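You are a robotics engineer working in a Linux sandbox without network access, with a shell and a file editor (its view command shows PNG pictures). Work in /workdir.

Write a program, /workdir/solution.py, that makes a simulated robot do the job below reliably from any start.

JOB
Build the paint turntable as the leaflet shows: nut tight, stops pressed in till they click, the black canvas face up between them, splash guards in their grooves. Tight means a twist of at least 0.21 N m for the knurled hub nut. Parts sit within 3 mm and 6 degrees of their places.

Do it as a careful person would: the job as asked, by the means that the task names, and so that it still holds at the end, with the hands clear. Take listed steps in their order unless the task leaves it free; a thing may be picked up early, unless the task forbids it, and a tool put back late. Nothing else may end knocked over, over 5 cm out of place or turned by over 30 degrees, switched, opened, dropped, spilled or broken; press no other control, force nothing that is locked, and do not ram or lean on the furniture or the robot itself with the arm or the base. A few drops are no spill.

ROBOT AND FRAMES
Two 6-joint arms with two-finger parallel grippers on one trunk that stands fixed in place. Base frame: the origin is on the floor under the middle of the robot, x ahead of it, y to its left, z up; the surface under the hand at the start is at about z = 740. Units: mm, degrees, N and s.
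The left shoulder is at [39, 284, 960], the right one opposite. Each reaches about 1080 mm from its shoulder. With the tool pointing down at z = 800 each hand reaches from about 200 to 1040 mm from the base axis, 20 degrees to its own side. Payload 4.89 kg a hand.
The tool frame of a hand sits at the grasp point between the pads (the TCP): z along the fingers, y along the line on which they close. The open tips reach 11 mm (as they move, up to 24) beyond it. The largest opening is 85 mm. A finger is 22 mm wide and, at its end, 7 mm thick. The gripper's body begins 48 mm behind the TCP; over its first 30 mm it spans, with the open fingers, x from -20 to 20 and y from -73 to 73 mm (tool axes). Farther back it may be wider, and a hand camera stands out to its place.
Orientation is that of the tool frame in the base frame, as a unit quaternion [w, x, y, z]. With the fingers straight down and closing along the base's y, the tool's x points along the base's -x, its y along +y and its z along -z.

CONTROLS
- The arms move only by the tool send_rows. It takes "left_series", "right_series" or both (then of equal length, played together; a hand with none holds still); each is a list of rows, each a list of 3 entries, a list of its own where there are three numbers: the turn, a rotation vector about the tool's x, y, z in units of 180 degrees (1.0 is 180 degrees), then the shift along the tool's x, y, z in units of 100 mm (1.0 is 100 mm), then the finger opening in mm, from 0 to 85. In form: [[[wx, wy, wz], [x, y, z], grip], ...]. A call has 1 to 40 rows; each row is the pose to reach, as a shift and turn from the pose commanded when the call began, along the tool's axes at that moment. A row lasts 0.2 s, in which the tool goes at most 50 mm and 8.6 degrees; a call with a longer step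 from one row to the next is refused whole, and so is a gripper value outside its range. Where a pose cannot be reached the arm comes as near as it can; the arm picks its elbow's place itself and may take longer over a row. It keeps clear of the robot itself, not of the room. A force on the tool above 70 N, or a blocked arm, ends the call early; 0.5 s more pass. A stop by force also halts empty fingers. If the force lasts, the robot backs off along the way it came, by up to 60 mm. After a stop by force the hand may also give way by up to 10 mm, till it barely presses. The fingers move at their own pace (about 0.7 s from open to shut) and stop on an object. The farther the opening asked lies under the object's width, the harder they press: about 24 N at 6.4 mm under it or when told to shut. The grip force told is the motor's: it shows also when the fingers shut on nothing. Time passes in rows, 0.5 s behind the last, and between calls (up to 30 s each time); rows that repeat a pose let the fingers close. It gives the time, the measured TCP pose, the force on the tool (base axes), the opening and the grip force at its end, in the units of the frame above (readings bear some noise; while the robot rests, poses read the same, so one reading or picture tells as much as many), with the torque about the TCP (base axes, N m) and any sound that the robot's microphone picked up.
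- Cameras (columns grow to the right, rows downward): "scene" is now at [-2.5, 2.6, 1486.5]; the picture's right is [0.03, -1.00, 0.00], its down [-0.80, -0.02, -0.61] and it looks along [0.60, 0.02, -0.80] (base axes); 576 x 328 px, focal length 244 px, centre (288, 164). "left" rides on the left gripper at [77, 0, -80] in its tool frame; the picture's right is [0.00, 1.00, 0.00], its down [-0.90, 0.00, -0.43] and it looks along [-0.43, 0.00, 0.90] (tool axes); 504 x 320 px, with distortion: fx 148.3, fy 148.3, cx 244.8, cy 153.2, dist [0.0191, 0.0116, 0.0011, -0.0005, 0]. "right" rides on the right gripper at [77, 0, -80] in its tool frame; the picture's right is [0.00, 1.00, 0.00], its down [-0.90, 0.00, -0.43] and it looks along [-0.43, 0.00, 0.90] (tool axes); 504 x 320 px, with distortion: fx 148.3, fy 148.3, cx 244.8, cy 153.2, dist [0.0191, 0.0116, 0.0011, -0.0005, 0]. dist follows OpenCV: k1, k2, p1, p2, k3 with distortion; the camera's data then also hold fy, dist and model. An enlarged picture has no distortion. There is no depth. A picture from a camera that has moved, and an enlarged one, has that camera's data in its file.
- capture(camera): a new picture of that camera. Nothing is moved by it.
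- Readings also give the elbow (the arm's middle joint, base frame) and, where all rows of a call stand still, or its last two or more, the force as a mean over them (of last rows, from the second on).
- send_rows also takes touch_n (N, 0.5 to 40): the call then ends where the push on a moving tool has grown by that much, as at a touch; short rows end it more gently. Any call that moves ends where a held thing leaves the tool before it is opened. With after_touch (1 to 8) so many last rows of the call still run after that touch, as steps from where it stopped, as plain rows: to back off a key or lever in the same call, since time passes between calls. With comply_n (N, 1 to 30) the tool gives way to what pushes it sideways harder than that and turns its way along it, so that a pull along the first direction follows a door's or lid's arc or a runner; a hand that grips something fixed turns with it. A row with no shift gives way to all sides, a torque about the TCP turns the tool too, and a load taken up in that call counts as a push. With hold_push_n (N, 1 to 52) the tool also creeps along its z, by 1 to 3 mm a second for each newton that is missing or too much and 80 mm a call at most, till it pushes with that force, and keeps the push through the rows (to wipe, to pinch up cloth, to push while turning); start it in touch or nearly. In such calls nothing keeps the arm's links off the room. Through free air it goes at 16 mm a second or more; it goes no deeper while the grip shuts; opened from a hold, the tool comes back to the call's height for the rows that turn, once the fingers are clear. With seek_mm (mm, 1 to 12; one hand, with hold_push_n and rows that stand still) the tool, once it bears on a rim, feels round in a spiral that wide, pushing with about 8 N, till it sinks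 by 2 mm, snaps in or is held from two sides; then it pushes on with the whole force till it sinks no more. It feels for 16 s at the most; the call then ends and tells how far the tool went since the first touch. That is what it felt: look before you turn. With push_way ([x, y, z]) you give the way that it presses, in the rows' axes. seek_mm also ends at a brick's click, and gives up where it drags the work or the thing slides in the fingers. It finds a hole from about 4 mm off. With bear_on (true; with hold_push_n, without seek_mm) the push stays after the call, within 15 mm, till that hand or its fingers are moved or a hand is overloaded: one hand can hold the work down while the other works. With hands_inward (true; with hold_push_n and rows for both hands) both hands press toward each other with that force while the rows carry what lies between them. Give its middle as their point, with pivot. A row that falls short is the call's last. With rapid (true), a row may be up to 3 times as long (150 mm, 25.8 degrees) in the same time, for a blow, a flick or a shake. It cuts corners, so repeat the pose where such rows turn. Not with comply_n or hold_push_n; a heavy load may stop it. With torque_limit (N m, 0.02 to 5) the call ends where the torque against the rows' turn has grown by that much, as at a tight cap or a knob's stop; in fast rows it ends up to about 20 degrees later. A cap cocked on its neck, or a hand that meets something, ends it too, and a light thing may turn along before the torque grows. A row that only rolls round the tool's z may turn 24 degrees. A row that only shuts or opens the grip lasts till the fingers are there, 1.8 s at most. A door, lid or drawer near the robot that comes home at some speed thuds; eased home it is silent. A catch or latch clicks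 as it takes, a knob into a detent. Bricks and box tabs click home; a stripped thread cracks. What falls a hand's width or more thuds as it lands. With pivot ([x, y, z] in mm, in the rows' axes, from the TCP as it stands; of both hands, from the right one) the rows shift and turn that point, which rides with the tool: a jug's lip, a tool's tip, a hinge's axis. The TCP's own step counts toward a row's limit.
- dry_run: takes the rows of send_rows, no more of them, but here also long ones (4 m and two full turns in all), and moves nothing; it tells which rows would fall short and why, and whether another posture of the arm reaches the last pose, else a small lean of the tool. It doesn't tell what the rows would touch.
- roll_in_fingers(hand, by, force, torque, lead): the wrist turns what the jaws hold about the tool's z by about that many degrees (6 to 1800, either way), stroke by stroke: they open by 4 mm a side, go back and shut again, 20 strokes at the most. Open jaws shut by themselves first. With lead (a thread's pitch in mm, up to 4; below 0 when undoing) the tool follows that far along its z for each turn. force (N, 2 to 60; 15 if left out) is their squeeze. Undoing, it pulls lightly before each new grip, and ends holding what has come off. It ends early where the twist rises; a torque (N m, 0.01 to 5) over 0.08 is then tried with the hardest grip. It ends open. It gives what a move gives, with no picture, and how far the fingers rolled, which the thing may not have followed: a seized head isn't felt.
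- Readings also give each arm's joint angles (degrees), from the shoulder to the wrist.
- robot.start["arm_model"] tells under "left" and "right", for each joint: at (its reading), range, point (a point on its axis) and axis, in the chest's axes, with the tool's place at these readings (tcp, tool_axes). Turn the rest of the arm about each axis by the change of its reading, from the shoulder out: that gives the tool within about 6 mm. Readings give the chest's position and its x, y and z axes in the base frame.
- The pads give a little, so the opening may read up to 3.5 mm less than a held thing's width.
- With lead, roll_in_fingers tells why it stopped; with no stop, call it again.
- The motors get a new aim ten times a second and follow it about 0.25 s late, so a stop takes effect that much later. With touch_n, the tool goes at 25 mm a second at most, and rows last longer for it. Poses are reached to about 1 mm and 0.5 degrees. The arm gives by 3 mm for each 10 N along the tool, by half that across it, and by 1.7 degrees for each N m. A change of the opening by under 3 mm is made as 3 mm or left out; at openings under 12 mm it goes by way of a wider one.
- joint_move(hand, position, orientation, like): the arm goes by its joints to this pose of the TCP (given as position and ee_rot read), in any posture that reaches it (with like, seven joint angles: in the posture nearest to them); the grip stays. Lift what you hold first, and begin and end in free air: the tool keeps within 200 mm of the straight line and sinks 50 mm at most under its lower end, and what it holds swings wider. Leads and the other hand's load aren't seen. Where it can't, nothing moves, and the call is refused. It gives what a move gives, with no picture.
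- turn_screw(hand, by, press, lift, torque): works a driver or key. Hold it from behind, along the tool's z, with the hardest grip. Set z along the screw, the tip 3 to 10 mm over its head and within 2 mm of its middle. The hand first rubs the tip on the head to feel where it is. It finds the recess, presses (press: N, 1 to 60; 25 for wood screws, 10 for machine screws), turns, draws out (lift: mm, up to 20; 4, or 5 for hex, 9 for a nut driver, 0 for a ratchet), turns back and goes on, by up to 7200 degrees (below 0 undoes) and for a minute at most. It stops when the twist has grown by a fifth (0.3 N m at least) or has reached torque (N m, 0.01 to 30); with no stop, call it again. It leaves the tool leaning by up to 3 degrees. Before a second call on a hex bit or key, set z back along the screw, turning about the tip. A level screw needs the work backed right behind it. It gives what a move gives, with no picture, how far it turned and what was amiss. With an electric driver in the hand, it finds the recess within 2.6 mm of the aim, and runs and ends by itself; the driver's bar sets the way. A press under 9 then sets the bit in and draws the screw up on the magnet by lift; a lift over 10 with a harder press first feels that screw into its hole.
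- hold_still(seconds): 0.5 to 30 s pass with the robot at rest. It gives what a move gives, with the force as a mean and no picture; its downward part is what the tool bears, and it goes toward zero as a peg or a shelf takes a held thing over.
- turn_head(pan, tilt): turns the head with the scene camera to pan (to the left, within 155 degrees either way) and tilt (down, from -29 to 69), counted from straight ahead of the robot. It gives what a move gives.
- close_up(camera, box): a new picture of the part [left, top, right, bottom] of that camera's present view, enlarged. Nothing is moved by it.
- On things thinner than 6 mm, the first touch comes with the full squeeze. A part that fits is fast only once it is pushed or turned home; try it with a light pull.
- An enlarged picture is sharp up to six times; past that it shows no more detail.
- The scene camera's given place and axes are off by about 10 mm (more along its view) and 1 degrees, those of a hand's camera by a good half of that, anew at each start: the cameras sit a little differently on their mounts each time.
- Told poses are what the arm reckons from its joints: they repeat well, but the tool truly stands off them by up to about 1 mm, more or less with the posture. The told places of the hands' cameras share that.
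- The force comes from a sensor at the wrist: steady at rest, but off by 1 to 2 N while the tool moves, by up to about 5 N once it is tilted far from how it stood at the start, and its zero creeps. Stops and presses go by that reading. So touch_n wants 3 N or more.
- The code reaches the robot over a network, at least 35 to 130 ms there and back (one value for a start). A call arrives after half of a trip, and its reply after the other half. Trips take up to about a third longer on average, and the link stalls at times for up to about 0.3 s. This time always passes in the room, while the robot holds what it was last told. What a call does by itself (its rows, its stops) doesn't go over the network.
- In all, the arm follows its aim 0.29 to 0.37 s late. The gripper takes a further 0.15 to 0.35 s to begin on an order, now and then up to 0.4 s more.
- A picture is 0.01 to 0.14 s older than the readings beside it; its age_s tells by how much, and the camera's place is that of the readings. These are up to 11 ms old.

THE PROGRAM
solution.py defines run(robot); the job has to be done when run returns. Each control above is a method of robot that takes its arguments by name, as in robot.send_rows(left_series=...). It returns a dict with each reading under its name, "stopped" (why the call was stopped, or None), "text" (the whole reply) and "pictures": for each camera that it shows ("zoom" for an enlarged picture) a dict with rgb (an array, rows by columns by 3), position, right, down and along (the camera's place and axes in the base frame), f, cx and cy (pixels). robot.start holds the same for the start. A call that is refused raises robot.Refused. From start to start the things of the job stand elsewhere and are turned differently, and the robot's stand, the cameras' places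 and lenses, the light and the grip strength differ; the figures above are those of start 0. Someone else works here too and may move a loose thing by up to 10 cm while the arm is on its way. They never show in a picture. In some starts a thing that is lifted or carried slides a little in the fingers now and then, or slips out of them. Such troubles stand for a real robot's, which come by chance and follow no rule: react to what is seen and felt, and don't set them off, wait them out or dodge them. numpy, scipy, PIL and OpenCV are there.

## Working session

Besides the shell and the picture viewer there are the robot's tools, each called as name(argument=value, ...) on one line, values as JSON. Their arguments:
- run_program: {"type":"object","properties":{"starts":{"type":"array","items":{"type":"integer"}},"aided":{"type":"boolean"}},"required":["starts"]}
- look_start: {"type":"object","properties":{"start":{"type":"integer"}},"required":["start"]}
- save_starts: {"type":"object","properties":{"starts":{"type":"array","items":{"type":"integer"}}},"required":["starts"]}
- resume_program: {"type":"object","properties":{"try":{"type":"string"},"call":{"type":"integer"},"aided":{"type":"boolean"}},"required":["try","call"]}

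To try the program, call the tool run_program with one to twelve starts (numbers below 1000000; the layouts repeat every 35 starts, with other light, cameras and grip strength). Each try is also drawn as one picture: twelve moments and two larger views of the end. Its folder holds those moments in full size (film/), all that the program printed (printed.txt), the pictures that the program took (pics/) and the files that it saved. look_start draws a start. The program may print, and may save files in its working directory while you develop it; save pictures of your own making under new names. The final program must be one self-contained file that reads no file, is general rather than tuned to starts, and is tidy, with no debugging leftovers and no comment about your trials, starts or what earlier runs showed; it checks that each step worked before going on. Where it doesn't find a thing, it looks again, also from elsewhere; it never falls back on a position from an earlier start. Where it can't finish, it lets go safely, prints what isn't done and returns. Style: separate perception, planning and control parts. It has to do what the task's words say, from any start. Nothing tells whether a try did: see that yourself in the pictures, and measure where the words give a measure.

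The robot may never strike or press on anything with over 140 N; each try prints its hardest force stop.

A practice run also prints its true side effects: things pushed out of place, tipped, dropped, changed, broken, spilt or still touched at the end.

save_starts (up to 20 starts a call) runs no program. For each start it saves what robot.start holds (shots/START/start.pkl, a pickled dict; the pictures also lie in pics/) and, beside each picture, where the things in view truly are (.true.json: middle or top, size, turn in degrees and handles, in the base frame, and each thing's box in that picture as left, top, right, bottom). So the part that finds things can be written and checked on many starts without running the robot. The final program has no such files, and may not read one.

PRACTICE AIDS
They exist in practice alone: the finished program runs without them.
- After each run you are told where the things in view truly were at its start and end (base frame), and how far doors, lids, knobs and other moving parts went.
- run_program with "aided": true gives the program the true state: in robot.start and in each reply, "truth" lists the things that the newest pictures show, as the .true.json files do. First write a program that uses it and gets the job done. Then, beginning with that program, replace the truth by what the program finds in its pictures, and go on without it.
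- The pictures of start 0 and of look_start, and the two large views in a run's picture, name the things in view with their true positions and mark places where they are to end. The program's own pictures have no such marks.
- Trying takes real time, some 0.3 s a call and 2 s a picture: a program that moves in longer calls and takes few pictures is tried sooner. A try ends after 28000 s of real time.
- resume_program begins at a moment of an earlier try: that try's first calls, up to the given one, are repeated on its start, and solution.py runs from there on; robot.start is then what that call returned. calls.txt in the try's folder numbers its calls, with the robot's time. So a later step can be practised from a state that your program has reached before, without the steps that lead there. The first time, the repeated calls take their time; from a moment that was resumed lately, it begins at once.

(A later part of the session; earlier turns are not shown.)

```bash
cd /workdir; cat src/d_see.py
```

```text
# ======================================================================================
# Perception: finding the kit's shapes in pictures
# ======================================================================================

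FREE = 50.0
RESTING = vec(FREE, FREE, 0.05, 0.1, 0.1, FREE)
UNSURE = vec(FREE, FREE, 6.0, 1.0, 1.0, FREE)
FALLEN = vec(20.0, 20.0, 20.0, 10.0, 10.0, FREE)
SIZE_DOUBT = 0.7  # per cent

# hue and its tolerance, range of saturation, range of brightness against that of the picture
COLOURS = {
    "wood": (36, 16, (0.16, 0.58), (0.5, 9)), "orange": (27, 14, (0.47, 9), (0.5, 9)),
    "green": (148, 22, (0.36, 9), (0.25, 9)), "purple": (268, 22, (0.32, 9), (0.25, 9)),
    "red": (358, 14, (0.52, 9), (0.35, 9)), "black": (0, 360, (-9, 0.45), (-9, 0.62)),
    "steel": (0, 360, (-9, 0.22), (0.45, 9)), "white": (0, 360, (-9, 0.2), (1.0, 9)),
    "paper": (0, 360, (-9, 0.3), (0.7, 9))}


def nudged(pose, x, axes=np.eye(3)):
    """A pose shifted by x[:3] and turned by x[3:], both along the given axes."""
    return pose.turned(axes @ x[3:]).shifted(axes @ x[:3])


def sample(image, pixels):
    pixels = np.asarray(pixels, np.float32)
    blocks = [cv2.remap(image, block, None, cv2.INTER_LINEAR, borderMode=cv2.BORDER_REPLICATE)
              for block in np.array_split(pixels, 1 + len(pixels) // 30000)]
    return np.concatenate(blocks)


def within(value, limits, softness):
    return np.clip(0.5 + np.minimum(value - limits[0], limits[1] - value) / softness, 0, 1)


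def unhidden(eye, points, solids):
    """Which of the points none of the solids hides from the eye."""
    seen = np.ones(len(points), bool)
    if len(points) and len(solids):
        middle = points.mean(axis=0)
        spread, way = np.linalg.norm(points - middle, axis=1).max(), middle - eye
        centres = np.array([s.pose.p for s in solids]) - eye
        off_line = centres - np.clip(centres @ way / (way @ way), 0, 1)[:, None] * way
        for k in np.flatnonzero(np.linalg.norm(off_line, axis=1) - spread
                                < np.linalg.norm([s.half for s in solids], axis=1)):
            seen &= ~solids[k].hides(eye, points)
    return seen


class View:
    """An undistorted picture, its camera, and the robot's own solids that may hide things in it."""

    def __init__(self, picture, correction=Pose(), blockers=(), brightness=None):
        axes = np.c_[picture["right"], picture["down"], picture["along"]]
        self.told = Pose(picture["position"], Rotation.from_matrix(axes).as_matrix())
        self.camera, self.blockers = self.told @ correction, list(blockers)
        self.f, self.centre = picture["f"], vec(picture["cx"], picture["cy"]) - 0.5
        self.rgb = cv2.GaussianBlur(np.asarray(picture["rgb"], np.float32) / 255, (0, 0), 0.8)
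        self.lab = cv2.cvtColor(self.rgb, cv2.COLOR_RGB2Lab)
        self.hsv = cv2.cvtColor(self.rgb, cv2.COLOR_RGB2HSV)
        self.size = vec(*self.lab.shape[1::-1])
        self.faint = 0.35 + 1.6 * np.median(np.linalg.norm(np.gradient(self.lab, axis=0), axis=-1))
        self.brightness = brightness or float(np.percentile(self.hsv[..., 2], 60))

    def project(self, points, camera=None):
        camera = camera or self.camera
        q = (points - camera.p) @ camera.R
        return self.centre + self.f * q[..., :2] / np.maximum(q[..., 2:], 1e-3)

    def covers(self, pixels, border=2.0):
        return np.all((pixels >= border) & (pixels <= self.size - 1 - border), axis=-1)

    def shows(self, points, solids=()):
        """Which of the points lie in the picture and behind nothing."""
        seen = self.covers(self.project(points))
        seen[seen] = unhidden(self.camera.p, points[seen], [*self.blockers, *solids])
        return seen

    def pixel_size(self, point):
        return max((point - self.camera.p) @ self.camera.R[:, 2], 40.0) / self.f

    def tint(self, colour):
        """How much each pixel looks like a colour, from 0 to 1."""
        hue, tolerance, saturation, brightness = COLOURS[colour]
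        return (within(wrap(self.hsv[..., 0] - hue), (-tolerance, tolerance), 8)
                * within(self.hsv[..., 1], saturation, 0.12)
                * within(self.hsv[..., 2] / self.brightness, brightness, 0.25)).astype(np.float32)

    def disregard(self, points):
        """Paints over what some points span, so that it has none of the kit's colours."""
        hull = cv2.convexHull(self.project(points).round().astype(np.int32))
        cv2.fillConvexPoly(self.hsv, hull, (200, 1, 1))
        cv2.polylines(self.hsv, [hull], True, (200, 1, 1), 1 + int(4 / self.pixel_size(points[0])))

    def edge_field(self, blur):
        """The direction across the edge at each pixel as a doubled angle, weighted by how plain the edge is."""
        dy, dx = np.gradient(cv2.GaussianBlur(self.lab, (0, 0), blur), axis=(0, 1))
        xx, yy, xy = (dx * dx).sum(axis=-1), (dy * dy).sum(axis=-1), (dx * dy).sum(axis=-1)
        slope = np.sqrt(xx + yy) + 1e-6
        return (np.dstack([xx - yy, 2 * xy]) / (slope * (slope + 3.0 / math.hypot(1, blur)))[..., None]).astype("f4")

    def edge_offsets(self, pixels, normals, width):
        """For each sample, the offset along its normal to the likeliest edge nearby, and how plain that edge is."""
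        steps = np.arange(-math.ceil(2.5 * width) - 2, math.ceil(2.5 * width) + 2.1, 0.5)
        across = pixels[:, None] + steps[:, None] * normals[:, None]
        along = normals[:, None, ::-1] * vec(1, -1)
        profile = sum(sample(self.lab, across + t * along) for t in (-1.2, 0.0, 1.2)) / 3
        slope = np.linalg.norm(profile[:, 2:] - profile[:, :-2], axis=-1)
        before, here, after, steps = slope[:, :-2], slope[:, 1:-1], slope[:, 2:], steps[2:-2]
        merit = ((here >= before) & (here > after)) * np.sqrt(here) * np.exp(-0.5 * (steps / (1.3 * width)) ** 2)
        merit *= here ** 2 / (here ** 2 + self.faint ** 2)
        pick = np.arange(len(pixels)), merit.argmax(axis=1)
        a, b, c = before[pick], here[pick], after[pick]
        offsets = steps[pick[1]] + np.clip(0.25 * (a - c) / np.minimum(a - 2 * b + c, -1e-6), -0.5, 0.5)
        return offsets, (merit[pick] > 0) * b ** 4 / (b ** 4 + self.faint ** 4)


class Match:
    """The visible edges of a shape at a pose, paired with the edges in a view."""

    def __init__(self, view, shape, pose, others, width):
        edges = shape.edges_from(pose.inv()(view.camera.p))
        edges = edges[unhidden(pose.inv()(view.camera.p), edges[:, :3], shape.solids)]
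        seen = view.shows(pose(edges[:, :3]), others)
        edges, self.shown = edges[seen], seen.mean()
        pixels = view.project(pose(edges[:, :3]))
        ways = view.project(pose(edges[:, :3] + 0.1 * edges[:, 3:])) - pixels
        plain = np.linalg.norm(ways, axis=1) > 0.02 / view.pixel_size(pose.p)
        self.view, self.points, self.count = view, edges[plain, :3], int(plain.sum())
        self.normals = unit(ways[plain])[:, ::-1] * vec(-1, 1)
        self.offsets, self.weights = np.zeros(0), np.zeros(0)
        if self.count:
            self.offsets, self.weights = view.edge_offsets(pixels[plain], self.normals, width)
        self.targets = (pixels[plain] * self.normals).sum(axis=1) + self.offsets
        self.tolerance = max(0.9, 0.42 / view.pixel_size(pose.p))

    def errors(self, pose, camera=None):
        return (self.view.project(pose(self.points), camera) * self.normals).sum(axis=1) - self.targets

    def agreement(self, errors):
        """How many samples have an edge right where they should."""
        return float((self.weights / (1 + (errors / self.tolerance) ** 4)).sum())


class Fit:
    """A pose with the share of its visible edges that the view bears out, and of its face that has its colour.

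    Both are judged where the shape appears to be, which may be a little nearer or farther than it is.
    """

    def __init__(self, view, shape, pose, others, apparent):
        self.pose, self.match = pose, Match(view, shape, apparent, others, 1.5)
        self.count, self.shown = self.match.count, self.match.shown
        self.support = self.match.agreement(self.match.offsets) / max(self.count, 20)
        spots = apparent(shape.spots)
        seen = view.shows(spots, [*(s.placed(apparent) for s in shape.solids), *others])
        self.colour = sample(view.tint(shape.colour), view.project(spots)[None])[0, seen].mean() if seen.any() else 0.6
        self.merit = self.support * min(1.0, 0.3 + self.colour)


def refine(view, shape, guess, spread=RESTING, others=(), capture=2.5, axes=np.eye(3), second=None):
    """Fits the shape's edges to those in one view or two; spread is the doubt of the guess along and about the axes.

    A seventh unknown slides the shape along the line of sight, as blur and glare change how large it looks.
    Of two views, the one that bears the pose out less gives the fit.
    """
    if not shape.period:
        spread = np.where(np.abs(np.r_[0, 0, 0, guess.R[:, 2] @ axes]) > 0.9, 0.01, spread)
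    points, sight_lines = guess(shape.edges[::3, :3]), {}
    for v in filter(None, (view, second)):
        seen = v.shows(points, others)
        sight_lines[v] = points[seen if seen.any() else ...].mean(axis=0) - v.camera.p
    x, spread = np.zeros(7), np.r_[spread, SIZE_DOUBT]

    def apparent(v, x):
        return nudged(guess, x[:6], axes).shifted(x[6] / 100 * sight_lines[v])

    def equations(v, share):
        pose = apparent(v, x)
        pixel = v.pixel_size(pose.p)
        width = min(max(share * capture / pixel, 0.4 / pixel, 1.2), 14.0)
        match = Match(v, shape, pose, others, width)
        error = match.errors(pose)
        J = np.array([match.errors(apparent(v, x + 0.01 * e)) - error for e in np.eye(7)]).T / 0.01
        weight = match.weights * min(1.0, 30 / max(match.count, 1)) / (0.3 * width) ** 2
        return J, error, weight, np.full(match.count, 0.6 * max(width, 1 / pixel))

    for share in (1.0, 0.7, 0.45, 0.3, 0.15, 0.0, 0.0):
        J, error, weight, scale = map(np.concatenate, zip(*(equations(v, share) for v in sight_lines)))
        step = np.zeros(7)
        for _ in range(4):
            w = weight / (1 + ((error + J @ step) / scale) ** 2) ** 2
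            step = -np.linalg.solve(J.T @ (w[:, None] * J) + np.diag(spread ** -2), J.T @ (w * error) + x / spread ** 2)
        x += step
    fits = (Fit(v, shape, nudged(guess, x[:6], axes), others, apparent(v, x)) for v in sight_lines)
    return min(fits, key=lambda fit: fit.merit)


def slid_fit(view, thing, tool, spread, turns, capture, others=()):
    """The best fit of a held thing that may have slid along the pads and turned between them."""
    guesses = (thing.pose.turned(turn * tool.R[:, 1], tool(10 * EZ)).shifted(tool.R @ vec(x, 0, z))
               for turn in turns for x in (0, 3, -3) for z in (0, 3, 7))
    return max((refine(view, thing.shape, guess, spread, others, capture, tool.R) for guess in guesses),
               key=lambda fit: fit.support)


def thinned(rows, count):
    return rows[np.unique(np.linspace(0, len(rows) - 1, count).astype(int))]


def rough_poses(view, shape, guess, reach, turn, count, others, aside=math.inf):
    """The likeliest poses as high as the guess and within reach and turn of it, by colour and edge directions."""
    pixel = view.pixel_size(guess.p)
    step = max(1.3 * pixel, shape.detail)
    ticks = step * np.arange(-(reach // step), reach // step + 1)
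    places = np.stack(np.meshgrid(ticks, ticks, 0), axis=-1).reshape(-1, 3)
    places = guess.levelled()(places[(np.linalg.norm(places, axis=1) <= reach) & (np.abs(places[:, 1]) < aside)])
    spin = min(turn, shape.period / 2)
    turns = np.linspace(-spin, spin, 1 + 2 * math.ceil(math.radians(spin) * shape.radius / step))
    axes = np.array([rot(t * EZ) @ guess.R for t in turns])
    tint = view.tint(shape.colour)

    def colour_at(points):
        pixels = view.project(points)
        return np.where(view.covers(pixels), sample(tint, pixels), 0.3).mean(axis=1)

    core = colour_at(places[:, None] + shape.core @ guess.R.T)
    if reach > 2 * shape.apart[:2].min():
        core *= view.shows(places + guess.R @ shape.core.mean(axis=0), others)
    places = places[np.argsort(-core)[:max(int((core > 0.33).sum()), 50)][:max(300000 // len(axes), 2000)]]
    colour = np.concatenate([colour_at(places[:, None] + thinned(shape.spots, 14) @ R.T) for R in axes])
    best = np.argsort(-colour)[:40000]
    places, axes, colour = places[best % len(places)], axes[best // len(places)], colour[best]
    crest = thinned(shape.crest, 48)
    points = places[:, None] + crest[:, :3] @ axes.transpose(0, 2, 1)
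    pixels = view.project(points)
    way = unit(view.project(points + 0.1 * crest[:, 3:] @ axes.transpose(0, 2, 1)) - pixels + 1e-9)
    field = sample(view.edge_field(max(0.5, 0.45 * step / pixel)), pixels) * view.covers(pixels)[..., None]
    edges = field[..., 0] * (way[..., 1] ** 2 - way[..., 0] ** 2) - field[..., 1] * 2 * way[..., 0] * way[..., 1]
    inside, outside = (colour_at(places[:, None] + rim @ axes.transpose(0, 2, 1))
                       for rim in (shape.inside, shape.outside))
    score, found = edges.mean(axis=1) + 0.25 * colour + 0.3 * (inside - outside), []
    while len(found) < count and score.max() > 0.2:
        k = score.argmax()
        found.append(Pose(places[k], axes[k]))
        score[np.linalg.norm((places - places[k]) @ axes[k] / shape.apart, axis=1) < 1] = 0
    return found


def search(view, shape, guess, reach, turn=180.0, count=3, spread=RESTING, others=()):
    """Fits of a shape that stands as high as the guess and within reach of it, the best first."""
    capture = 1.3 * max(shape.detail, 1.3 * view.pixel_size(guess.p))
    fits = []
    for pose in rough_poses(view, shape, guess, reach, turn, count, others):
        tries = [refine(view, shape, pose, spread, others, capture)]
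        if 0.25 < tries[0].merit < 0.8 and shape.period and shape.height < 30:
            way = pose.p - view.camera.p
            parallax = flat(way) * shape.height / max(-way[2], 50)
            tries += [refine(view, shape, tries[0].pose.shifted(k * parallax), spread, others) for k in (0.5, 1.0)]
        if shape.period == 180 and tries[0].merit > 0.3:
            tries += [refine(view, shape, slid, spread, others, capture)
                      for slid in rough_poses(view, shape, tries[0].pose, min(reach, 120), 0, 1, (), 5.0)]
        fits.append(max(tries, key=lambda fit: fit.merit))
    return sorted(fits, key=lambda fit: -fit.merit)


def patches(view, shape, centre, reach, count, others):
    """Places as high as centre and within reach of it that show a patch of the shape's colour and size."""
    ticks = np.arange(-reach, reach, shape.radius / 6)
    grid = centre + np.stack(np.meshgrid(ticks, ticks, 0), axis=-1)[:, :, 0]
    tint = sample(view.tint(shape.colour), view.project(grid))
    tint[tint > 0] *= view.shows(grid[tint > 0], others)
    score = cv2.GaussianBlur(tint, (0, 0), 3.5) - cv2.GaussianBlur(tint, (0, 0), 9)
    peaks = (score == cv2.dilate(score, np.ones((11, 11)))) & (score > 0.15)
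    return grid[peaks][np.argsort(-score[peaks])[:count]]


def fallen_fits(view, shape, spot, reach, others):
    """Fits of a shape that leans or lies on its side, on a floor as high as a spot and within reach of that."""
    def refined(pose, capture):
        return refine(view, shape, pose, FALLEN, others, capture, pose.R)

    fits = search(view, shape, upright(*spot), reach, spread=FALLEN, others=others)
    spins = np.arange(0, shape.period or 1, 30)
    for middle in patches(view, shape, spot + shape.radius * EZ, reach, 2, others) if shape.rests else ():
        turns = [rot(yaw * EZ) @ rot(tilt * EY) @ rot(spin * EZ)
                 for tilt in shape.rests for yaw in range(0, 360, 30) for spin in spins]
        tries = [refined(Pose(middle - R @ shape.middle, R), 0.35 * shape.radius) for R in turns]
        fits += sorted(tries, key=lambda fit: -fit.support)[:3]
    return [max(fit, refined(fit.pose, 2.5), key=lambda f: f.merit) for fit in fits if fit.merit > 0.35]


def mount_error(matches, pose):
    """From one camera's matches of a resting thing: the error of its mount, the thing's pose, the worst agreement."""
    spread = vec(FREE, FREE, 0.15, 0.1, 0.1, FREE, 5.0, 5.0, 12.0, 0.6, 0.6, 0.6)

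    def errors(x):
        return [m.errors(nudged(pose, x[:6]), m.view.told @ nudged(Pose(), x[6:])) for m in matches]

    def residuals(x):
        weighted = [e * np.sqrt(m.weights * min(1.0, 30 / max(m.count, 1)) / (1 + (m.offsets / m.tolerance) ** 4))
                    / (0.4 * m.tolerance) for m, e in zip(matches, errors(x))]
        return np.concatenate([*weighted, x / spread])

    x = least_squares(residuals, np.zeros(12), x_scale=spread).x
    worst = min(m.agreement(e / 2) / max(m.agreement(m.offsets), 1.0) for m, e in zip(matches, errors(x)))
    return nudged(Pose(), x[6:]), nudged(pose, x[:6]), worst


def gripper_blockers(opening):
    """Solids in the tool frame that hide things from the hand's own camera."""
    tip, half = tip_reach(opening), opening / 2
    solids = [block((-22, -40, -100), (22, 40, -52))]
    for side in (1, -1):
        solids += [block((-11.8, side * (half - 0.6), tip - 40), (11.8, side * (half + 8.5), tip + 0.8)),
                   block((-9, side * half, tip - 45), (9, side * (half + 16), tip - 6)),
                   block((-21, side * min(half, 15), -95), (21, side * 80, tip - 34))]
    return solids
```

```bash
cd /workdir; cat src/e_kin.py; sed -n 1,260p src/f_plan.py
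```

```text
# ======================================================================================
# Planning: the arms' kinematics and clearances
# ======================================================================================

SHOULDER = vec(60.0, 420.0, 960.0)
UPPER_ARM, FOREARM, WRIST_LINK, HAND_LENGTH = 425.0, 392.0, 100.0, 242.0
UPPER_ARM_OFFSET, FOREARM_OFFSET, HAND_OFFSET = 138.0, 7.0, 134.0
JOINT_LOW = vec(-165, -90, 9, -62, -165, -171)
JOINT_HIGH = vec(165, 108, 160, 268, 165, 171)
MIRROR = {"left": vec(1, 1, 1), "right": vec(1, -1, 1)}


def tip_reach(opening):
    """How far the fingertips reach beyond the TCP."""
    return math.sqrt(57.15 ** 2 - (opening / 2 - 4.9) ** 2) - 32.0


def _arm_plane(swivel):
    """Returns the normal of the arm's plane and a function from an angle off the vertical to a direction in it."""
    out = heading(-swivel)
    return np.cross(EZ, out), lambda t: math.sin(math.radians(t)) * out + math.cos(math.radians(t)) * EZ


def _wrist_axes(q):
    normal, way = _arm_plane(q[0])
    slope = q[1] + q[2] - q[3] + 90
    z = math.sin(math.radians(q[4])) * way(slope + 90) - math.cos(math.radians(q[4])) * normal
    return way(slope), z


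def solve_joints(side, tool, flipped=False, near_roll=0.0):
    """The six joint angles for a tool pose, or None; flipped picks the wrist that lies over a level tool."""
    m = MIRROR[side]
    p, R = tool.p * m, tool.R * np.outer(m, m)
    wrist = p - HAND_LENGTH * R[:, 2] - SHOULDER
    span = math.hypot(wrist[0], wrist[1])
    if span < HAND_OFFSET + 40:
        return None
    swivel = -math.degrees(math.atan2(wrist[1], wrist[0]) + math.asin(HAND_OFFSET / span))
    normal, way = _arm_plane(swivel)
    sign = -1 if flipped else 1
    bend = sign * math.degrees(math.acos(np.clip(-R[:, 2] @ normal, -1, 1)))
    slope = math.degrees(math.atan2(sign * R[:, 2] @ way(90), sign * R[2, 2])) - 90
    end = wrist - WRIST_LINK * way(slope)
    r, h = end @ way(90), end[2]
    cosine = (r * r + h * h - UPPER_ARM ** 2 - FOREARM ** 2) / (2 * UPPER_ARM * FOREARM)
    if abs(cosine) > 1:
        return None
    elbow = math.acos(cosine)
    lift = math.atan2(r, h) - math.atan2(FOREARM * math.sin(elbow), UPPER_ARM + FOREARM * math.cos(elbow))
    lift, elbow = math.degrees(lift), math.degrees(elbow)
    pitch = wrap(lift + elbow + 90 - slope - 103) + 103
    x0 = -way(slope)
    roll = -math.degrees(math.atan2(R[:, 0] @ np.cross(R[:, 2], x0), R[:, 0] @ x0))
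    return vec(swivel, lift, elbow, pitch, bend, near_roll + wrap(roll - near_roll))


def tool_pose(side, q):
    """The tool pose at these joint angles."""
    normal, way = _arm_plane(q[0])
    a, z = _wrist_axes(q)
    p = (SHOULDER - HAND_OFFSET * normal + UPPER_ARM * way(q[1]) + FOREARM * way(q[1] + q[2])
         + WRIST_LINK * a + HAND_LENGTH * z)
    m = MIRROR[side]
    return Pose(p * m, np.c_[-a, np.cross(a, z), z] @ rot(-q[5] * EZ) * np.outer(m, m))


def joints_allowed(q):
    return q is not None and bool(np.all(q >= JOINT_LOW) and np.all(q <= JOINT_HIGH)) and q[4] > 7


def _chain(start, end, count, radius):
    return np.c_[np.linspace(start, end, count), np.full(count, radius)]


def link_balls(side, q):
    """Balls (x, y, z, radius) that cover the arm from the shoulder to the gripper's body."""
    normal, way = _arm_plane(q[0])
    a, z = _wrist_axes(q)
    upper = SHOULDER - UPPER_ARM_OFFSET * normal
    elbow = SHOULDER - FOREARM_OFFSET * normal + UPPER_ARM * way(q[1])
    w1 = elbow + FOREARM * way(q[1] + q[2])
    w2 = w1 - (HAND_OFFSET - FOREARM_OFFSET) * normal
    w3 = w2 + WRIST_LINK * a
    balls = np.vstack([
        _chain(upper, upper + UPPER_ARM * way(q[1]), 9, 60.0), _chain(elbow, w1, 15, 42.0),
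        _chain(w1 + 22 * normal, w2, 7, 42.0), _chain(w2 - 22 * a, w3, 6, 42.0),
        _chain(w3 - 32 * z, w3 + 112 * z, 9, 40.0)])
    balls[:, :3] *= MIRROR[side]
    return balls


@functools.lru_cache(maxsize=None)
def gripper_balls(opening):
    """Balls in the tool frame that cover the fingers, their links and the camera."""
    tip, half = tip_reach(opening), opening / 2
    knuckle = vec(0, 54 + 0.14 * opening, -72 - 0.09 * opening)
    parts = [_chain((x, half + 3.5, tip - 3.5), (x, half + 3.5, tip - 36), 6, 3.5) for x in (-7.5, 0, 7.5)]
    parts += [_chain((0, half + 7, tip - 13), (0, half + 8, tip - 40), 4, 6.5),
              _chain((0, half + 21, tip - 54), knuckle, 5, 13.0), _chain(knuckle, (0, 30, -88), 3, 12.0),
              _chain((0, 12, -70), (0, 24, -88), 2, 21.0)]
    finger = np.vstack(parts)
    extras = np.vstack([_chain((82, 0, -93), (45, 0, -114), 3, 19.0), _chain((-45, 0, -90), (-45, 0, -106), 2, 17.0)])
    return np.vstack([finger, finger * vec(1, -1, 1, 1), extras])


def placed_balls(balls, pose):
    return np.c_[pose(balls[:, :3]), balls[:, 3]]


# ======================================================================================
# Planning: the bench as it is known, free paths, grasps and viewpoints
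# ======================================================================================

PARKED = {"left": tool_down((340, 580, 1100)), "right": tool_down((340, -510, 1150))}
OTHER = {"left": "right", "right": "left"}
HAND_CAMERA = Pose((77, 0, -80), rot(-25.35 * EY) @ rot(90 * EZ))
SIDE_COST = {"left": 0.0, "right": 0.5}
LINK_MARGIN, ARM_MARGIN, TRAVEL_MARGIN = 12.0, 10.0, 14.0
ON_SIDE = 60.0  # a thing tilted more than this has to be tipped up before it can be mounted


class Setback(Exception):
    """A step went wrong in a way that is worth another try."""


class NoWay(Setback):
    """An arm cannot get to a pose."""


class Bench:
    """The things found so far, the holders they came in, and the spots of the bare table where some of them lay."""

    def __init__(self):
        self.things, self.holders, self.spots = [], [], []
        self.base = self.leaflet = None

    def all(self, shape):
        return [t for t in self.things if t.shape is shape]

    def solids(self, without=()):
        things = [t for t in (self.base, self.leaflet, *self.things) if t and t not in without]
        return [s for t in things for s in t.solids()] + self.holders

    def obstacles(self, without=()):
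        """The solids, the table, and the ground behind the leaflet, which no camera surveys."""
        behind = [slab(216, 156, -150, 6).placed(LEAFLET.solids[0].pose), block((-215, -600, 0), (215, -150, 275)),
                  block((-320, -600, 0), (320, -230, 275))]
        table = block((150, -1500, TABLE_Z - 100), (2000, 1500, TABLE_Z))
        return [table, *(s.placed(self.leaflet.pose) for s in behind), *self.solids(without)]

    def move(self, thing, pose):
        """Puts a thing at a pose, with all that is mounted on it."""
        change = pose @ thing.pose.inv()
        for rider in (t for t in self.things if t.rides_on(thing)):
            rider.pose = (change @ rider.pose).levelled()
        thing.pose = pose

    def gap_under(self, thing, pose):
        """How far a thing at this pose would be from the nearest thing that could bear it."""
        return Solids(self.obstacles([thing])).distances(pose(thing.shape.edges[:, :3])).min()

    def settled(self, thing, pose):
        """A measured pose laid flat on the top that it nearly lies on, or else just kept out of the table."""
        solids = self.obstacles([thing])
        tops = [s.pose.p[2] + s.half[2] for s, gap in zip(solids, Solids(solids).distances(pose.p[None])) if gap < 3]
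        floor = min(tops, key=lambda top: abs(top - pose.p[2]), default=math.inf)
        if abs(floor - pose.p[2]) < 3 and pose.tilt < max(ASKEW, 90 / thing.shape.radius):
            return pose.levelled().at_height(floor)
        return pose.raised(max(0.0, TABLE_Z - pose(thing.shape.edges[:, :3])[:, 2].min()))

    def add_holders(self):
        """Adds what the parts stand in or on, and the corner past the leaflet where the paint is kept."""
        for shape, beyond, half_width, top in ((WASHER, 22, 17, 6), (STOP, 30, 17, 14), (GUARD, 20, 68, 28)):
            places = np.array([t.pose.p for t in self.all(shape)])
            first, last = max(itertools.product(places, places), key=lambda pair: np.linalg.norm(pair[0] - pair[1]))
            row = upright(*(first + last)[:2] / 2, TABLE_Z, bearing_of(last - first))
            self.holders.append(slab(np.linalg.norm(last - first) / 2 + beyond, half_width, 0, top).placed(row))
        self.spots = [t.pose.p for t in self.things if t.pose.p[2] < TABLE_Z + 1]
        self.holders += [drum(7, -18, 0).placed(t.pose) for t in self.all(WASHER)]
        canvas = self.all(CANVAS)[0].pose
        self.holders += [slab(x, y, -40, 0).placed(canvas) for x, y in ((72, 33), (33, 72))]
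        corner = upright(canvas.p[0], self.leaflet.pose.p[1], TABLE_Z)
        self.holders += [block((x, -500, 0), (500, y, 195)).placed(corner) for x, y in ((10, -95), (80, -55))]


def arm_balls(side, q, opening):
    return np.vstack([link_balls(side, q), placed_balls(gripper_balls(opening), tool_pose(side, q))])


def load_balls(shape, pose_in_tool):
    points = np.vstack([thinned(shape.edges, 90)[:, :3], shape.edges[shape.edges[:, 2].argmin(), :3]])
    points = np.vstack([points, *(s.pose(-s.half[2] * EZ) for s in shape.solids)])
    return np.c_[pose_in_tool(points), np.zeros(len(points))]


def hand_balls(opening, shape=None, pose_in_tool=None):
    """Balls in the tool frame that cover the gripper and what it holds."""
    return np.vstack([gripper_balls(opening), *([load_balls(shape, pose_in_tool)] if shape else [])])


class Space:
    """The room that one arm has between solids and the balls of the other arm."""

    def __init__(self, side, solids, other_arm):
        self.side, self.solid_list, self.solids, self.other_arm = side, solids, Solids(solids), other_arm

    def gaps(self, q, body):
        """How far the arm with this hand keeps from each solid, and from the other arm."""
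        links = link_balls(self.side, q) + vec(0, 0, 0, LINK_MARGIN)
        balls = np.vstack([links, placed_balls(body, tool_pose(self.side, q))])
        apart = cdist(balls[:, :3], self.other_arm[:, :3]) - balls[:, 3:] - self.other_arm[:, 3]
        return np.r_[(self.solids.distances(balls[:, :3]) - balls[:, 3]).min(axis=1), apart.min() - ARM_MARGIN]

    def joints(self, tool):
        q = solve_joints(self.side, tool)
        return q if joints_allowed(q) else None

    def cost(self, tool, body, least_gap=-0.4):
        """How cramped a tool pose is; infinite if it is out of reach or touches something."""
        q = self.joints(tool)
        if q is None:
            return math.inf
        gaps = self.gaps(q, body)
        if gaps.min() < least_gap:
            return math.inf
        room = np.r_[q - JOINT_LOW, JOINT_HIGH - q]
        return np.exp(-gaps / 7).sum() + 0.7 * np.exp(-room / 9).sum() + 0.1 * (q[5] / 90) ** 2

    def line_cost(self, tools, body, least_gap=-0.4):
        """The mean cost along straight moves through some tool poses."""
        costs = [self.cost(tools[0], body, least_gap)]
        for a, b in zip(tools, tools[1:]):
            count = max(1, math.ceil(a.gap(b)[0] / 22))
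            for k in range(count):
                if costs[-1] < math.inf:
                    costs.append(self.cost(a.toward(b, (k + 1) / count), body, least_gap))
            if costs[-1] == math.inf or np.abs(self.joints(a) - self.joints(b)).max() > 60:
                return math.inf
        return np.mean(costs)

    def bears(self, shape, pose):
        """Tells whether there is something under all of a thing's foot."""
        return self.solids.distances(pose(shape.edges[shape.edges[:, 2] < 0.5, :3])).min(axis=0).max() < 1.0

    def lets_pass(self, shape, poses, graze=0.3):
        """Tells whether a thing gets through some poses without closing in on a solid by more than a graze."""
        steps = [a.toward(b, t) for a, b in zip(poses, poses[1:]) for t in np.linspace(0, 1, 2 + int(a.gap(b)[0] / 8))]
        gaps = (self.solids.distances(pose(shape.edges[::2, :3])).min(axis=1) for pose in steps)
        least = np.minimum(next(gaps) - graze, 4.0)
        return all(np.all(gap >= least) for gap in gaps)

    def raised(self, tool, z):
        """Joint angles with the tool as it is turned but at a height, drawn toward the shoulder as reach requires."""
        inward = unit(flat(SHOULDER * MIRROR[self.side] - tool.p))
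        options = (self.joints(tool.at_height(max(z, tool.p[2])).shifted(10 * k * inward)) for k in range(25))
        return next((q for q in options if q is not None), None)

    def route(self, start, goal, body, upside=None):
        """Joint angles to pass on the way to a tool pose; upside is the tool's direction that has to stay up."""
        end, here = self.joints(goal), tool_pose(self.side, start)
        if end is None:
            raise NoWay(f"the {self.side} arm does not reach {goal.p.round()}")
        ends = np.minimum(self.gaps(start, body), self.gaps(end, body))
        least_up = None if upside is None else min(here.R[2] @ upside, goal.R[2] @ upside) - 0.15

        def free(a, b, margin):
            count = 2 + int(np.abs((b - a) * vec(1, 1, 0.7, 0.4, 0.4, 0.2)).sum() / 1.2)
            for t in sorted(np.linspace(0, 1, count), key=lambda t: (t * 7.3) % 1):
                q = a + t * (b - a)
                if np.any(self.gaps(q, body) < np.minimum(margin, ends - 1.0)):
                    return False
                if upside is not None and tool_pose(self.side, q).R[2] @ upside < least_up:
                    return False
            return True

        heights = [z for z in range(int(min(here.p[2], goal.p[2])) + 30, 1300, 35)]
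        lifts = [[self.raised(here, z), self.raised(goal, z)] for z in heights]
        detours = [[a, self.joints(here.toward(goal, 0.5).shifted(vec(dx, dy, 0)).at_height(z)), b]
                   for (a, b), z in zip(lifts[2::2], heights[2::2]) for dx in (0, -150) for dy in (150, -150, 0)]
        for margin in (TRAVEL_MARGIN, TRAVEL_MARGIN / 3):
            for vias in ([], *lifts, *detours):
                stations = [start, *vias, end]
                if all(q is not None for q in vias) and all(free(a, b, margin) for a, b in zip(stations, stations[1:])):
                    return stations[1:]
        raise NoWay(f"no free path for the {self.side} arm to {goal.p.round()}")

    def seen_share(self, tool, points, opening, carried=()):
        """The share of the points that the hand's camera would see from a tool pose."""
        camera = tool @ HAND_CAMERA
        q = camera.inv()(points)
        inside = (np.abs(q[:, 0]) < 1.4 * q[:, 2]) & (np.abs(q[:, 1]) < 0.9 * q[:, 2])
        own = [s.placed(tool) for s in (*gripper_blockers(opening), *carried)]
        return (inside & unhidden(camera.p, points, [*own, *self.solid_list])).mean()

    def viewpoint(self, tools, points, body, opening, carried=()):
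        """Of some tool poses, the earlier ones preferred, a free one that shows the points well."""
        best, best_score = None, -math.inf
        for rank, tool in enumerate(tools):
            score = self.seen_share(tool, points, opening, carried) - 0.3 * rank / len(tools)
            if score > best_score:
                score -= 0.05 * self.cost(tool, body, 8.0)
                if score > best_score:
                    best, best_score = tool, score
        if best is None:
            raise NoWay(f"no free viewpoint for the {self.side} hand")
        return best


def poses_around(tool):
    """Poses near a tool pose and turned like it, the nearest first."""
    shifts = [vec(x, y, z) for x in range(-30, 151, 30) for y in (0, 40, -40, 75, -75) for z in (0, 35, 70)]
    ahead = upright(0, 0, 0, bearing_of(-tool.R[:, 0])).R
    return [tool.shifted(ahead @ s) for s in sorted(shifts, key=np.linalg.norm)]


def poses_facing(point, distance, yaw=0.0, lean=0.0):
    """Tool poses whose camera looks at a point from about this distance, turn and lean, the closest to these first."""
    options = itertools.product(range(-180, 180, 30), (0, 12, 24, 36), (0, 40, 90))
    poses = []
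    for turn, more_lean, farther in sorted(options, key=lambda o: abs(o[0]) / 60 + o[1] / 12 + o[2] / 50):
        tool = tool_down((0, 0, 0), yaw + turn, lean + more_lean)
        camera = point - (distance + farther) * (tool.R @ unit(vec(-0.14, 0, 1)))
        poses.append(tool.shifted(camera - tool(HAND_CAMERA.p)))
    return poses


def poses_before_face(middle, normal, present):
    """Tool poses whose camera looks down on an upright face from either side, those by the present one first."""
    pairs = zip(*(poses_facing(middle, 270, bearing_of(way), 36) for way in (normal, -normal)))
    tools = [tool for pair in pairs for tool in pair
             if 0.45 < abs(unit(middle - tool(HAND_CAMERA.p)) @ normal) < 0.88]
    return sorted(tools, key=lambda tool: tool.gap(present)[0] > 25)


class Grasp:
    """A way to hold a thing: the tool's pose in the thing's frame as it closes and once it has lifted.

    The hand comes from back, opened to wide. A pinch is taken with the fingertips on the floor.
    """

    def __init__(self, tool, width, wide, back, cost=0.0, lifted=None, is_pinch=False):
        self.tool, self.width, self.wide, self.back, self.cost = tool, width, wide, back, cost
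        self.lifted, self.is_pinch = lifted or tool, is_pinch
        self.shut, self.release = width - 8.0 if width > 20 else 0.0, min(wide, width + 11)


def drop_height(shape, place, tool, width):
    """How far over its place a thing is let go, so that the fingertips of this tool pose keep off what bears it."""
    tips = tool([(*c, tip_reach(width)) for c in rectangle(11, width / 2 + 7)])
    foot = place.p[2] if place.tilt < ASKEW else place(shape.edges[:, :3])[:, 2].min()
    return 0.0 if shape is CANVAS else max(0.0, foot + 1 - tips[:, 2].min())


def tips_at(point, tool, width):
    """The tool so shifted that its fingertips, shut on this width, end at a point."""
    return Pose(point - tool.R[:, 2] * tip_reach(width), tool.R)


def touching(point, tool):
    """The tool so shifted that the lowest part of its shut fingertips lies at a point."""
    corners = np.array([(*c, tip_reach(0)) for c in rectangle(10.5, 6.5)]) @ tool.R.T
    return Pose(point - np.average(corners, axis=0, weights=np.exp(corners[:, 2].min() - corners[:, 2])), tool.R)


def round_grasps(width, tips, leans, rise):
    """Across a round thing, the fingertips this high over its foot."""
    grasps = []
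    for yaw, lean, gap in itertools.product(range(0, 360, 15), leans, (13, 7)):
        corner = 11 * abs(math.sin(math.radians(lean)))
```

```bash
cd /workdir; sed -n 261,500p src/f_plan.py
```

```text
        height = tips + corner if tips > 0 else tips
        grasps.append(Grasp(tips_at(height * EZ, tool_down(EZ, yaw, lean), width), width, width + gap, rise * EZ,
                            abs(lean) / 25 + (13 - gap) / 10))
    return grasps


def slanting_grasps(shape, width, reaches):
    """Across a round thing from any direction; reaches are where the fingertips end, aside of its middle and past it."""
    grasps = []
    for yaw, lean in itertools.product(range(0, 360, 15), range(-135, 136, 15)):
        tool = tool_down(EZ, yaw, lean)
        grasps += [Grasp(tips_at(shape.middle + tool.R @ vec(aside, 0, past), tool, width), width, width + gap,
                         -45 * tool.R[:, 2], 0.3 + abs(lean) / 40 + (13 - gap) / 10 + abs(aside) / 30 + (4 - past) / 4)
                   for aside, past in reaches for gap in (13, 7)]
    return grasps


def pinches(width):
    """Across a thin disc that lies flat. Square fingertips ride up over its rim, so they lean and meet it by a corner."""
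    grasps = []
    for yaw, lean, ahead in itertools.product(range(0, 360, 15), (15, -15, 28, -28), (9, 12, 7)):
        tips = math.copysign(ahead, lean) * heading(yaw) + (0.2 + 11 * math.sin(math.radians(abs(lean)))) * EZ
        grasps.append(Grasp(tips_at(tips, tool_down(EZ, yaw, lean), width), width, width + 8, 35 * EZ,
                            abs(lean) / 60 + abs(ahead - 9) / 6, is_pinch=True))
    return grasps


def bar_grasps():
    grasps = []
    for yaw, offset, lean, roll in itertools.product((0, 180), (50, 65, 80, -50), (0, 10, 20, 30, 40), (0, 12, -12)):
        tool = tool_down(EZ, yaw, lean).turned(roll * EX)
        tips = (2 + 11 * math.sin(math.radians(lean)) + abs(roll) / 3) * EZ - offset * heading(yaw)
        cost = lean / 50 + abs(roll) / 8 + abs(offset - 50) / 200
        grasps += [Grasp(tips_at(tips, tool, 24), 24, wide, -45 * tool.R[:, 2], cost + (38 - wide) / 10)
                   for wide in (38, 32)]
    return grasps


def guard_grasps():
    return [Grasp(tips_at(71 * EZ - 17 * heading(yaw), tool_down(EZ, yaw, lean), 5), 5, 22, 50 * EZ, abs(lean) / 15)
            for yaw in (0, 180) for lean in (0, 12, -12)]


def canvas_grasps():
    """From the side near a corner, where the canvas overhangs its block.

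    The lower pad meets its rim first and scoops it up, so that it swings level with the pads as it lifts.
    """
    def on_lower_pad(rim, tool, opening):
        return tool.shifted(rim - tool((0, -np.sign(tool.R[2, 1]) * opening / 2, tip_reach(opening) - 26)))

    grasps = []
    for edge, corner, skew, pitch, side in itertools.product(QUARTERS, (50, -50), range(-40, 41, 10),
                                                             (4, 8, 12, 16, 20), (1, -1)):
        rim, yaw = upright(0, 0, 0, edge)((-75, corner - skew / 3, 0)), edge + skew
        grasps.append(Grasp(on_lower_pad(rim, tool_level(EZ, yaw, pitch, side), 40), 18, 52, -52 * heading(yaw),
                            abs(skew) / 80 + pitch / 30, on_lower_pad(rim, tool_level(EZ, yaw, 0, side), 18)))
    return grasps


GRASPS = {WASHER: round_grasps(34, -5, (0, 8, 16), 45), BEARING: round_grasps(40, 2, (0, 15, -15), 45),
          HUB: round_grasps(56, 6, (0, 15, -15, 30), 68), NUT: round_grasps(32, 2, (0, 15, -15), 45),
          STOP: round_grasps(26, 1.5, (0,), 45), ORANGE_BAR: bar_grasps(), GREEN_BAR: bar_grasps(),
          GUARD: guard_grasps(), CANVAS: canvas_grasps()}
PINCHES, OFF_MIDDLE = pinches(34), [(0, 4), (6, 3), (-6, 3)]
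AWKWARD_GRASPS = {WASHER: slanting_grasps(WASHER, 34, [(x, z) for x in (0, 6, -6) for z in (4, 2.5)]) + PINCHES,
                  BEARING: slanting_grasps(BEARING, 40, OFF_MIDDLE), HUB: slanting_grasps(HUB, 56, [(0, 7)]),
                  NUT: slanting_grasps(NUT, 32, OFF_MIDDLE), STOP: slanting_grasps(STOP, 26, OFF_MIDDLE)}
LIFT_FREE = {GUARD: 22.0, STOP: 11.0, WASHER: 4.0}
# where a fingertip is set on a thing to draw it along, and how far it may be drawn
DRAGS = {**{bar: ([(x, 0, BAR_HEIGHT) for x in (92, -92)], (70, 110, 150)) for bar in BARS},
         **{disc: (disc.core[::2], (25, 50, 80)) for disc in (WASHER, BEARING, NUT)}}


class Seat:
    """Where a thing belongs on its parent.

    The poses are equally good and in the parent's frame; entry is how far above them the thing comes free;
    marks are points of the parent that the carrying hand's camera has to see to tell where the seat is,
    and turn is by how much that view may correct the parent's turn. A thing that stops less than slack short is in.
    A snug seat has no lead-in, so the way into it is found by feel, and the thing may rub in it.
    """

    def __init__(self, parent, poses, entry, marks=None, turn=0.0, slack=3.0, is_snug=False):
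        self.parent, self.poses, self.entry = parent, poses, entry
        self.marks, self.turn, self.slack, self.is_snug = marks, turn, slack, is_snug

    def places(self):
        return [self.parent.pose @ p for p in self.poses]

    def nearest(self, pose):
        return min(self.places(), key=lambda p: sum(p.gap(pose)))


def turns_at(x, z, yaws=range(0, 360, 15)):
    return [upright(x, 0, z, yaw) for yaw in yaws]


def table_seat(bench, thing, tilts):
    """Free places on the table for a thing that lies askew, tipped up to some tilts."""
    shape, pose, solids = thing.shape, thing.pose, Solids(bench.solids([thing]))
    spots = [spot for spot in bench.spots if np.linalg.norm(flat(spot - pose.p)) > 30 or pose.tilt not in tilts]
    spots = [spot for spot in spots if solids.distances(spot[None] + 5 * EZ).min() > shape.radius + 12]
    hinge = unit(np.cross(EZ, pose.R[:, 2]))
    poses = [shape.laid(rot(yaw * EZ) @ rot((tilt - pose.tilt) * hinge) @ pose.R, spot)
             for spot in spots for tilt in tilts for yaw in range(0, 360, 30)]
    return Seat(Thing(shape, Pose()), poses, 6.0, slack=6.0)


def next_seats(bench, thing, seat):
    """Where to take a thing next, the best first: to its seat, to where it is tipped up, or only to more room."""
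    tilt = thing.pose.tilt
    if tilt < ON_SIDE:
        yield seat
    if tilt > (ON_SIDE if thing.shape is STOP else ASKEW):
        yield table_seat(bench, thing, [46] if thing.shape is STOP else [t for t in (0, 22, 44) if t < tilt - 2])
    if tilt > ASKEW:
        yield table_seat(bench, thing, [tilt])


def way_out(space, thing, grasp):
    """Tool poses that lift a grasped thing free: straight up, or else sideways first. None if there are none."""
    tool, hold = thing.pose @ grasp.tool, grasp.tool.inv()
    rise = {GUARD: 112.0, HUB: 35.0}.get(thing.shape, 45.0)
    first = tool.raised(LIFT_FREE.get(thing.shape, 4.0) + 3)
    slides = [d * heading(yaw) for d in (15, 40, 70, 110) for yaw in range(0, 360, 30)]
    for slide in (0 * EX, *slides):
        path = [first, first.shifted(slide), tool.shifted(slide).raised(rise)]
        if (space.lets_pass(thing.shape, [pose @ hold for pose in path])
                and space.line_cost(path, gripper_balls(grasp.width), 0.9) < math.inf):
            return path
    return None


def best_place(space, shape, grasp, places, entry):
    """The cost of the least cramped of some places for a thing in this grasp, and that place."""
    shut, options = gripper_balls(grasp.width), [(math.inf, 0)]
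    tools = [place @ grasp.lifted for place in places]
    drops = [drop_height(shape, place, tool, grasp.width) for place, tool in zip(places, tools)]
    rough = [space.cost(tool.raised(drop), shut) if drop < entry + 3 else math.inf for tool, drop in zip(tools, drops)]
    for k in (k for k in np.argsort(rough)[:3] if rough[k] < math.inf):
        tool = tools[k].raised(drops[k])
        options.append((space.line_cost([tool, tools[k].raised(entry + 12)], shut)
                        + 0.5 * space.line_cost([tool, tool.shifted(places[k].R @ grasp.back)],
                                                gripper_balls(grasp.release)), k))
    cost, k = min(options)
    return cost, places[k]


Plan = collections.namedtuple("Plan", "cost side grasp place")


def grasp_plans(spaces, thing, seat, grasps):
    """Ways to move a thing to its seat with one of the grasps, the best first."""
    options, plans = [], []
    grasps = [g for g in grasps if seat.poses and (thing.pose.R[2] @ g.tool.R[:, 2] < -0.6 or thing.shape is CANVAS)]
    for space, grasp in itertools.product(spaces, grasps):
        cost = space.cost(thing.pose @ grasp.tool, gripper_balls(grasp.wide))
        if cost < math.inf and (thing.shape is not WASHER
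                                or space.cost(thing.pose @ grasp.tool, gripper_balls(grasp.width)) < math.inf):
            options.append((cost + SIDE_COST[space.side] + grasp.cost, space, grasp))
    for cost, space, grasp in sorted(options, key=lambda option: option[0]):
        if sum(plan.side == space.side for plan in plans) >= 8:
            continue
        tool = thing.pose @ grasp.tool
        hover = tool.shifted(thing.pose.R @ grasp.back)
        cost += 0.5 * space.line_cost([tool, hover], gripper_balls(grasp.wide))
        if cost < math.inf:
            place_cost, place = best_place(space, thing.shape, grasp, seat.places(), seat.entry)
            if place_cost < math.inf and way_out(space, thing, grasp):
                cost += 1.5 * (1 - space.seen_share(hover, thing.pose(thing.shape.core), grasp.wide))
                plans.append(Plan(cost + place_cost, space.side, grasp, place))
    return sorted(plans, key=lambda plan: plan.cost)


def drag_plans(spaces, thing):
    """Ways (side, tool, way) to draw a level thing by a fingertip to where it is easily grasped, the best first."""
    def hardship(moved):
        return min(space.cost(moved @ g.tool, gripper_balls(g.wide)) + g.cost for space in spaces for g in grasps)

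    shape, pose, shut = thing.shape, thing.pose, gripper_balls(0)
    if pose.tilt > ASKEW or shape not in DRAGS:
        return []
    (spots, lengths), plans = DRAGS[shape], []
    grasps = [g for g in (PINCHES if shape is WASHER else GRASPS[shape])[::2] if g.cost < 1]
    ways = [length * heading(yaw) for length in lengths for yaw in range(0, 360, 30)]
    ways = [(2 * min(hardship(pose.shifted(way)), 9) + np.linalg.norm(way) / lengths[-1], way) for way in ways
            if spaces[0].bears(shape, pose.shifted(way)) and spaces[0].lets_pass(shape, [pose, pose.shifted(way)], 1.5)]
    for space, spot in itertools.product(spaces, pose(spots)):
        tools = [touching(spot, tool_down(EZ, yaw).turned(lean * heading(axis)))
                 for yaw in range(-120, 121, 60) for axis in range(0, 360, 10) for lean in (10, 20, 30, 38, 45)]
        tools = cheapest(tools, lambda tool: space.cost(tool, shut) + 1 + tool.R[2, 2])[:6]
        plans += [(cost + space.line_cost([tool, tool.shifted(way), tool.shifted(way).raised(35)], shut)
                   + space.cost(tool, shut), space.side, tool, way) for cost, way in ways for tool in tools]
    return [plan[1:] for plan in cheapest(plans, lambda plan: plan[0])]


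def cheapest(options, cost):
    """The options that are possible at all, the cheapest first."""
    costs = [cost(option) for option in options]
    return [options[k] for k in np.argsort(costs) if costs[k] < math.inf]


def bar_ends(bars):
    """Frames at the middle of the cross whose x runs out along each half of each bar."""
    return [bar.pose @ upright(0, 0, 0, yaw) for bar in bars for yaw in (0, 180)]


def straddle(end, radius, lean, opening):
    """The tool with a finger on either side of a bar's end, its camera outward."""
    return end @ tips_at(vec(radius, 0, 4 + lean / 30), tool_down(EZ, 180, lean), opening)


def pressing_poses(spaces, knobs):
    """The cost and, for each side, the tool pose that lays shut fingertips on one of two knobs."""
    best_cost, best_tools, shut = math.inf, None, gripper_balls(0)
    for order in (knobs, knobs[::-1]):
        options = []
        for space, knob, other in zip(spaces, order, order[::-1]):
            tools = [(tips_at(knob, tool_down(EZ, yaw).turned(lean * np.cross(EZ, unit(knob - other))), 0), lean)
                     for yaw in range(-180, 180, 20) for lean in (0, 8, 16)]
            costs = [(space.line_cost([tool.raised(6), tool.raised(40)], shut) + lean / 10, tool) for tool, lean in tools]
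            options.append([(cost, tool, arm_balls(space.side, space.joints(tool), 0)) for cost, tool in costs
                            if cost < math.inf and space.joints(tool) is not None])
        for a, b in itertools.product(*options):
            if a[0] + b[0] < best_cost:
                apart = (cdist(a[2][:, :3], b[2][:, :3]) - a[2][:, 3:] - b[2][:, 3]).min()
                cost = a[0] + b[0] + 8 * math.exp(-(apart - 35) / 12)
                if apart > 35 and cost < best_cost:
                    best_cost, best_tools = cost, {spaces[0].side: a[1], spaces[1].side: b[1]}
    return best_cost, best_tools
```

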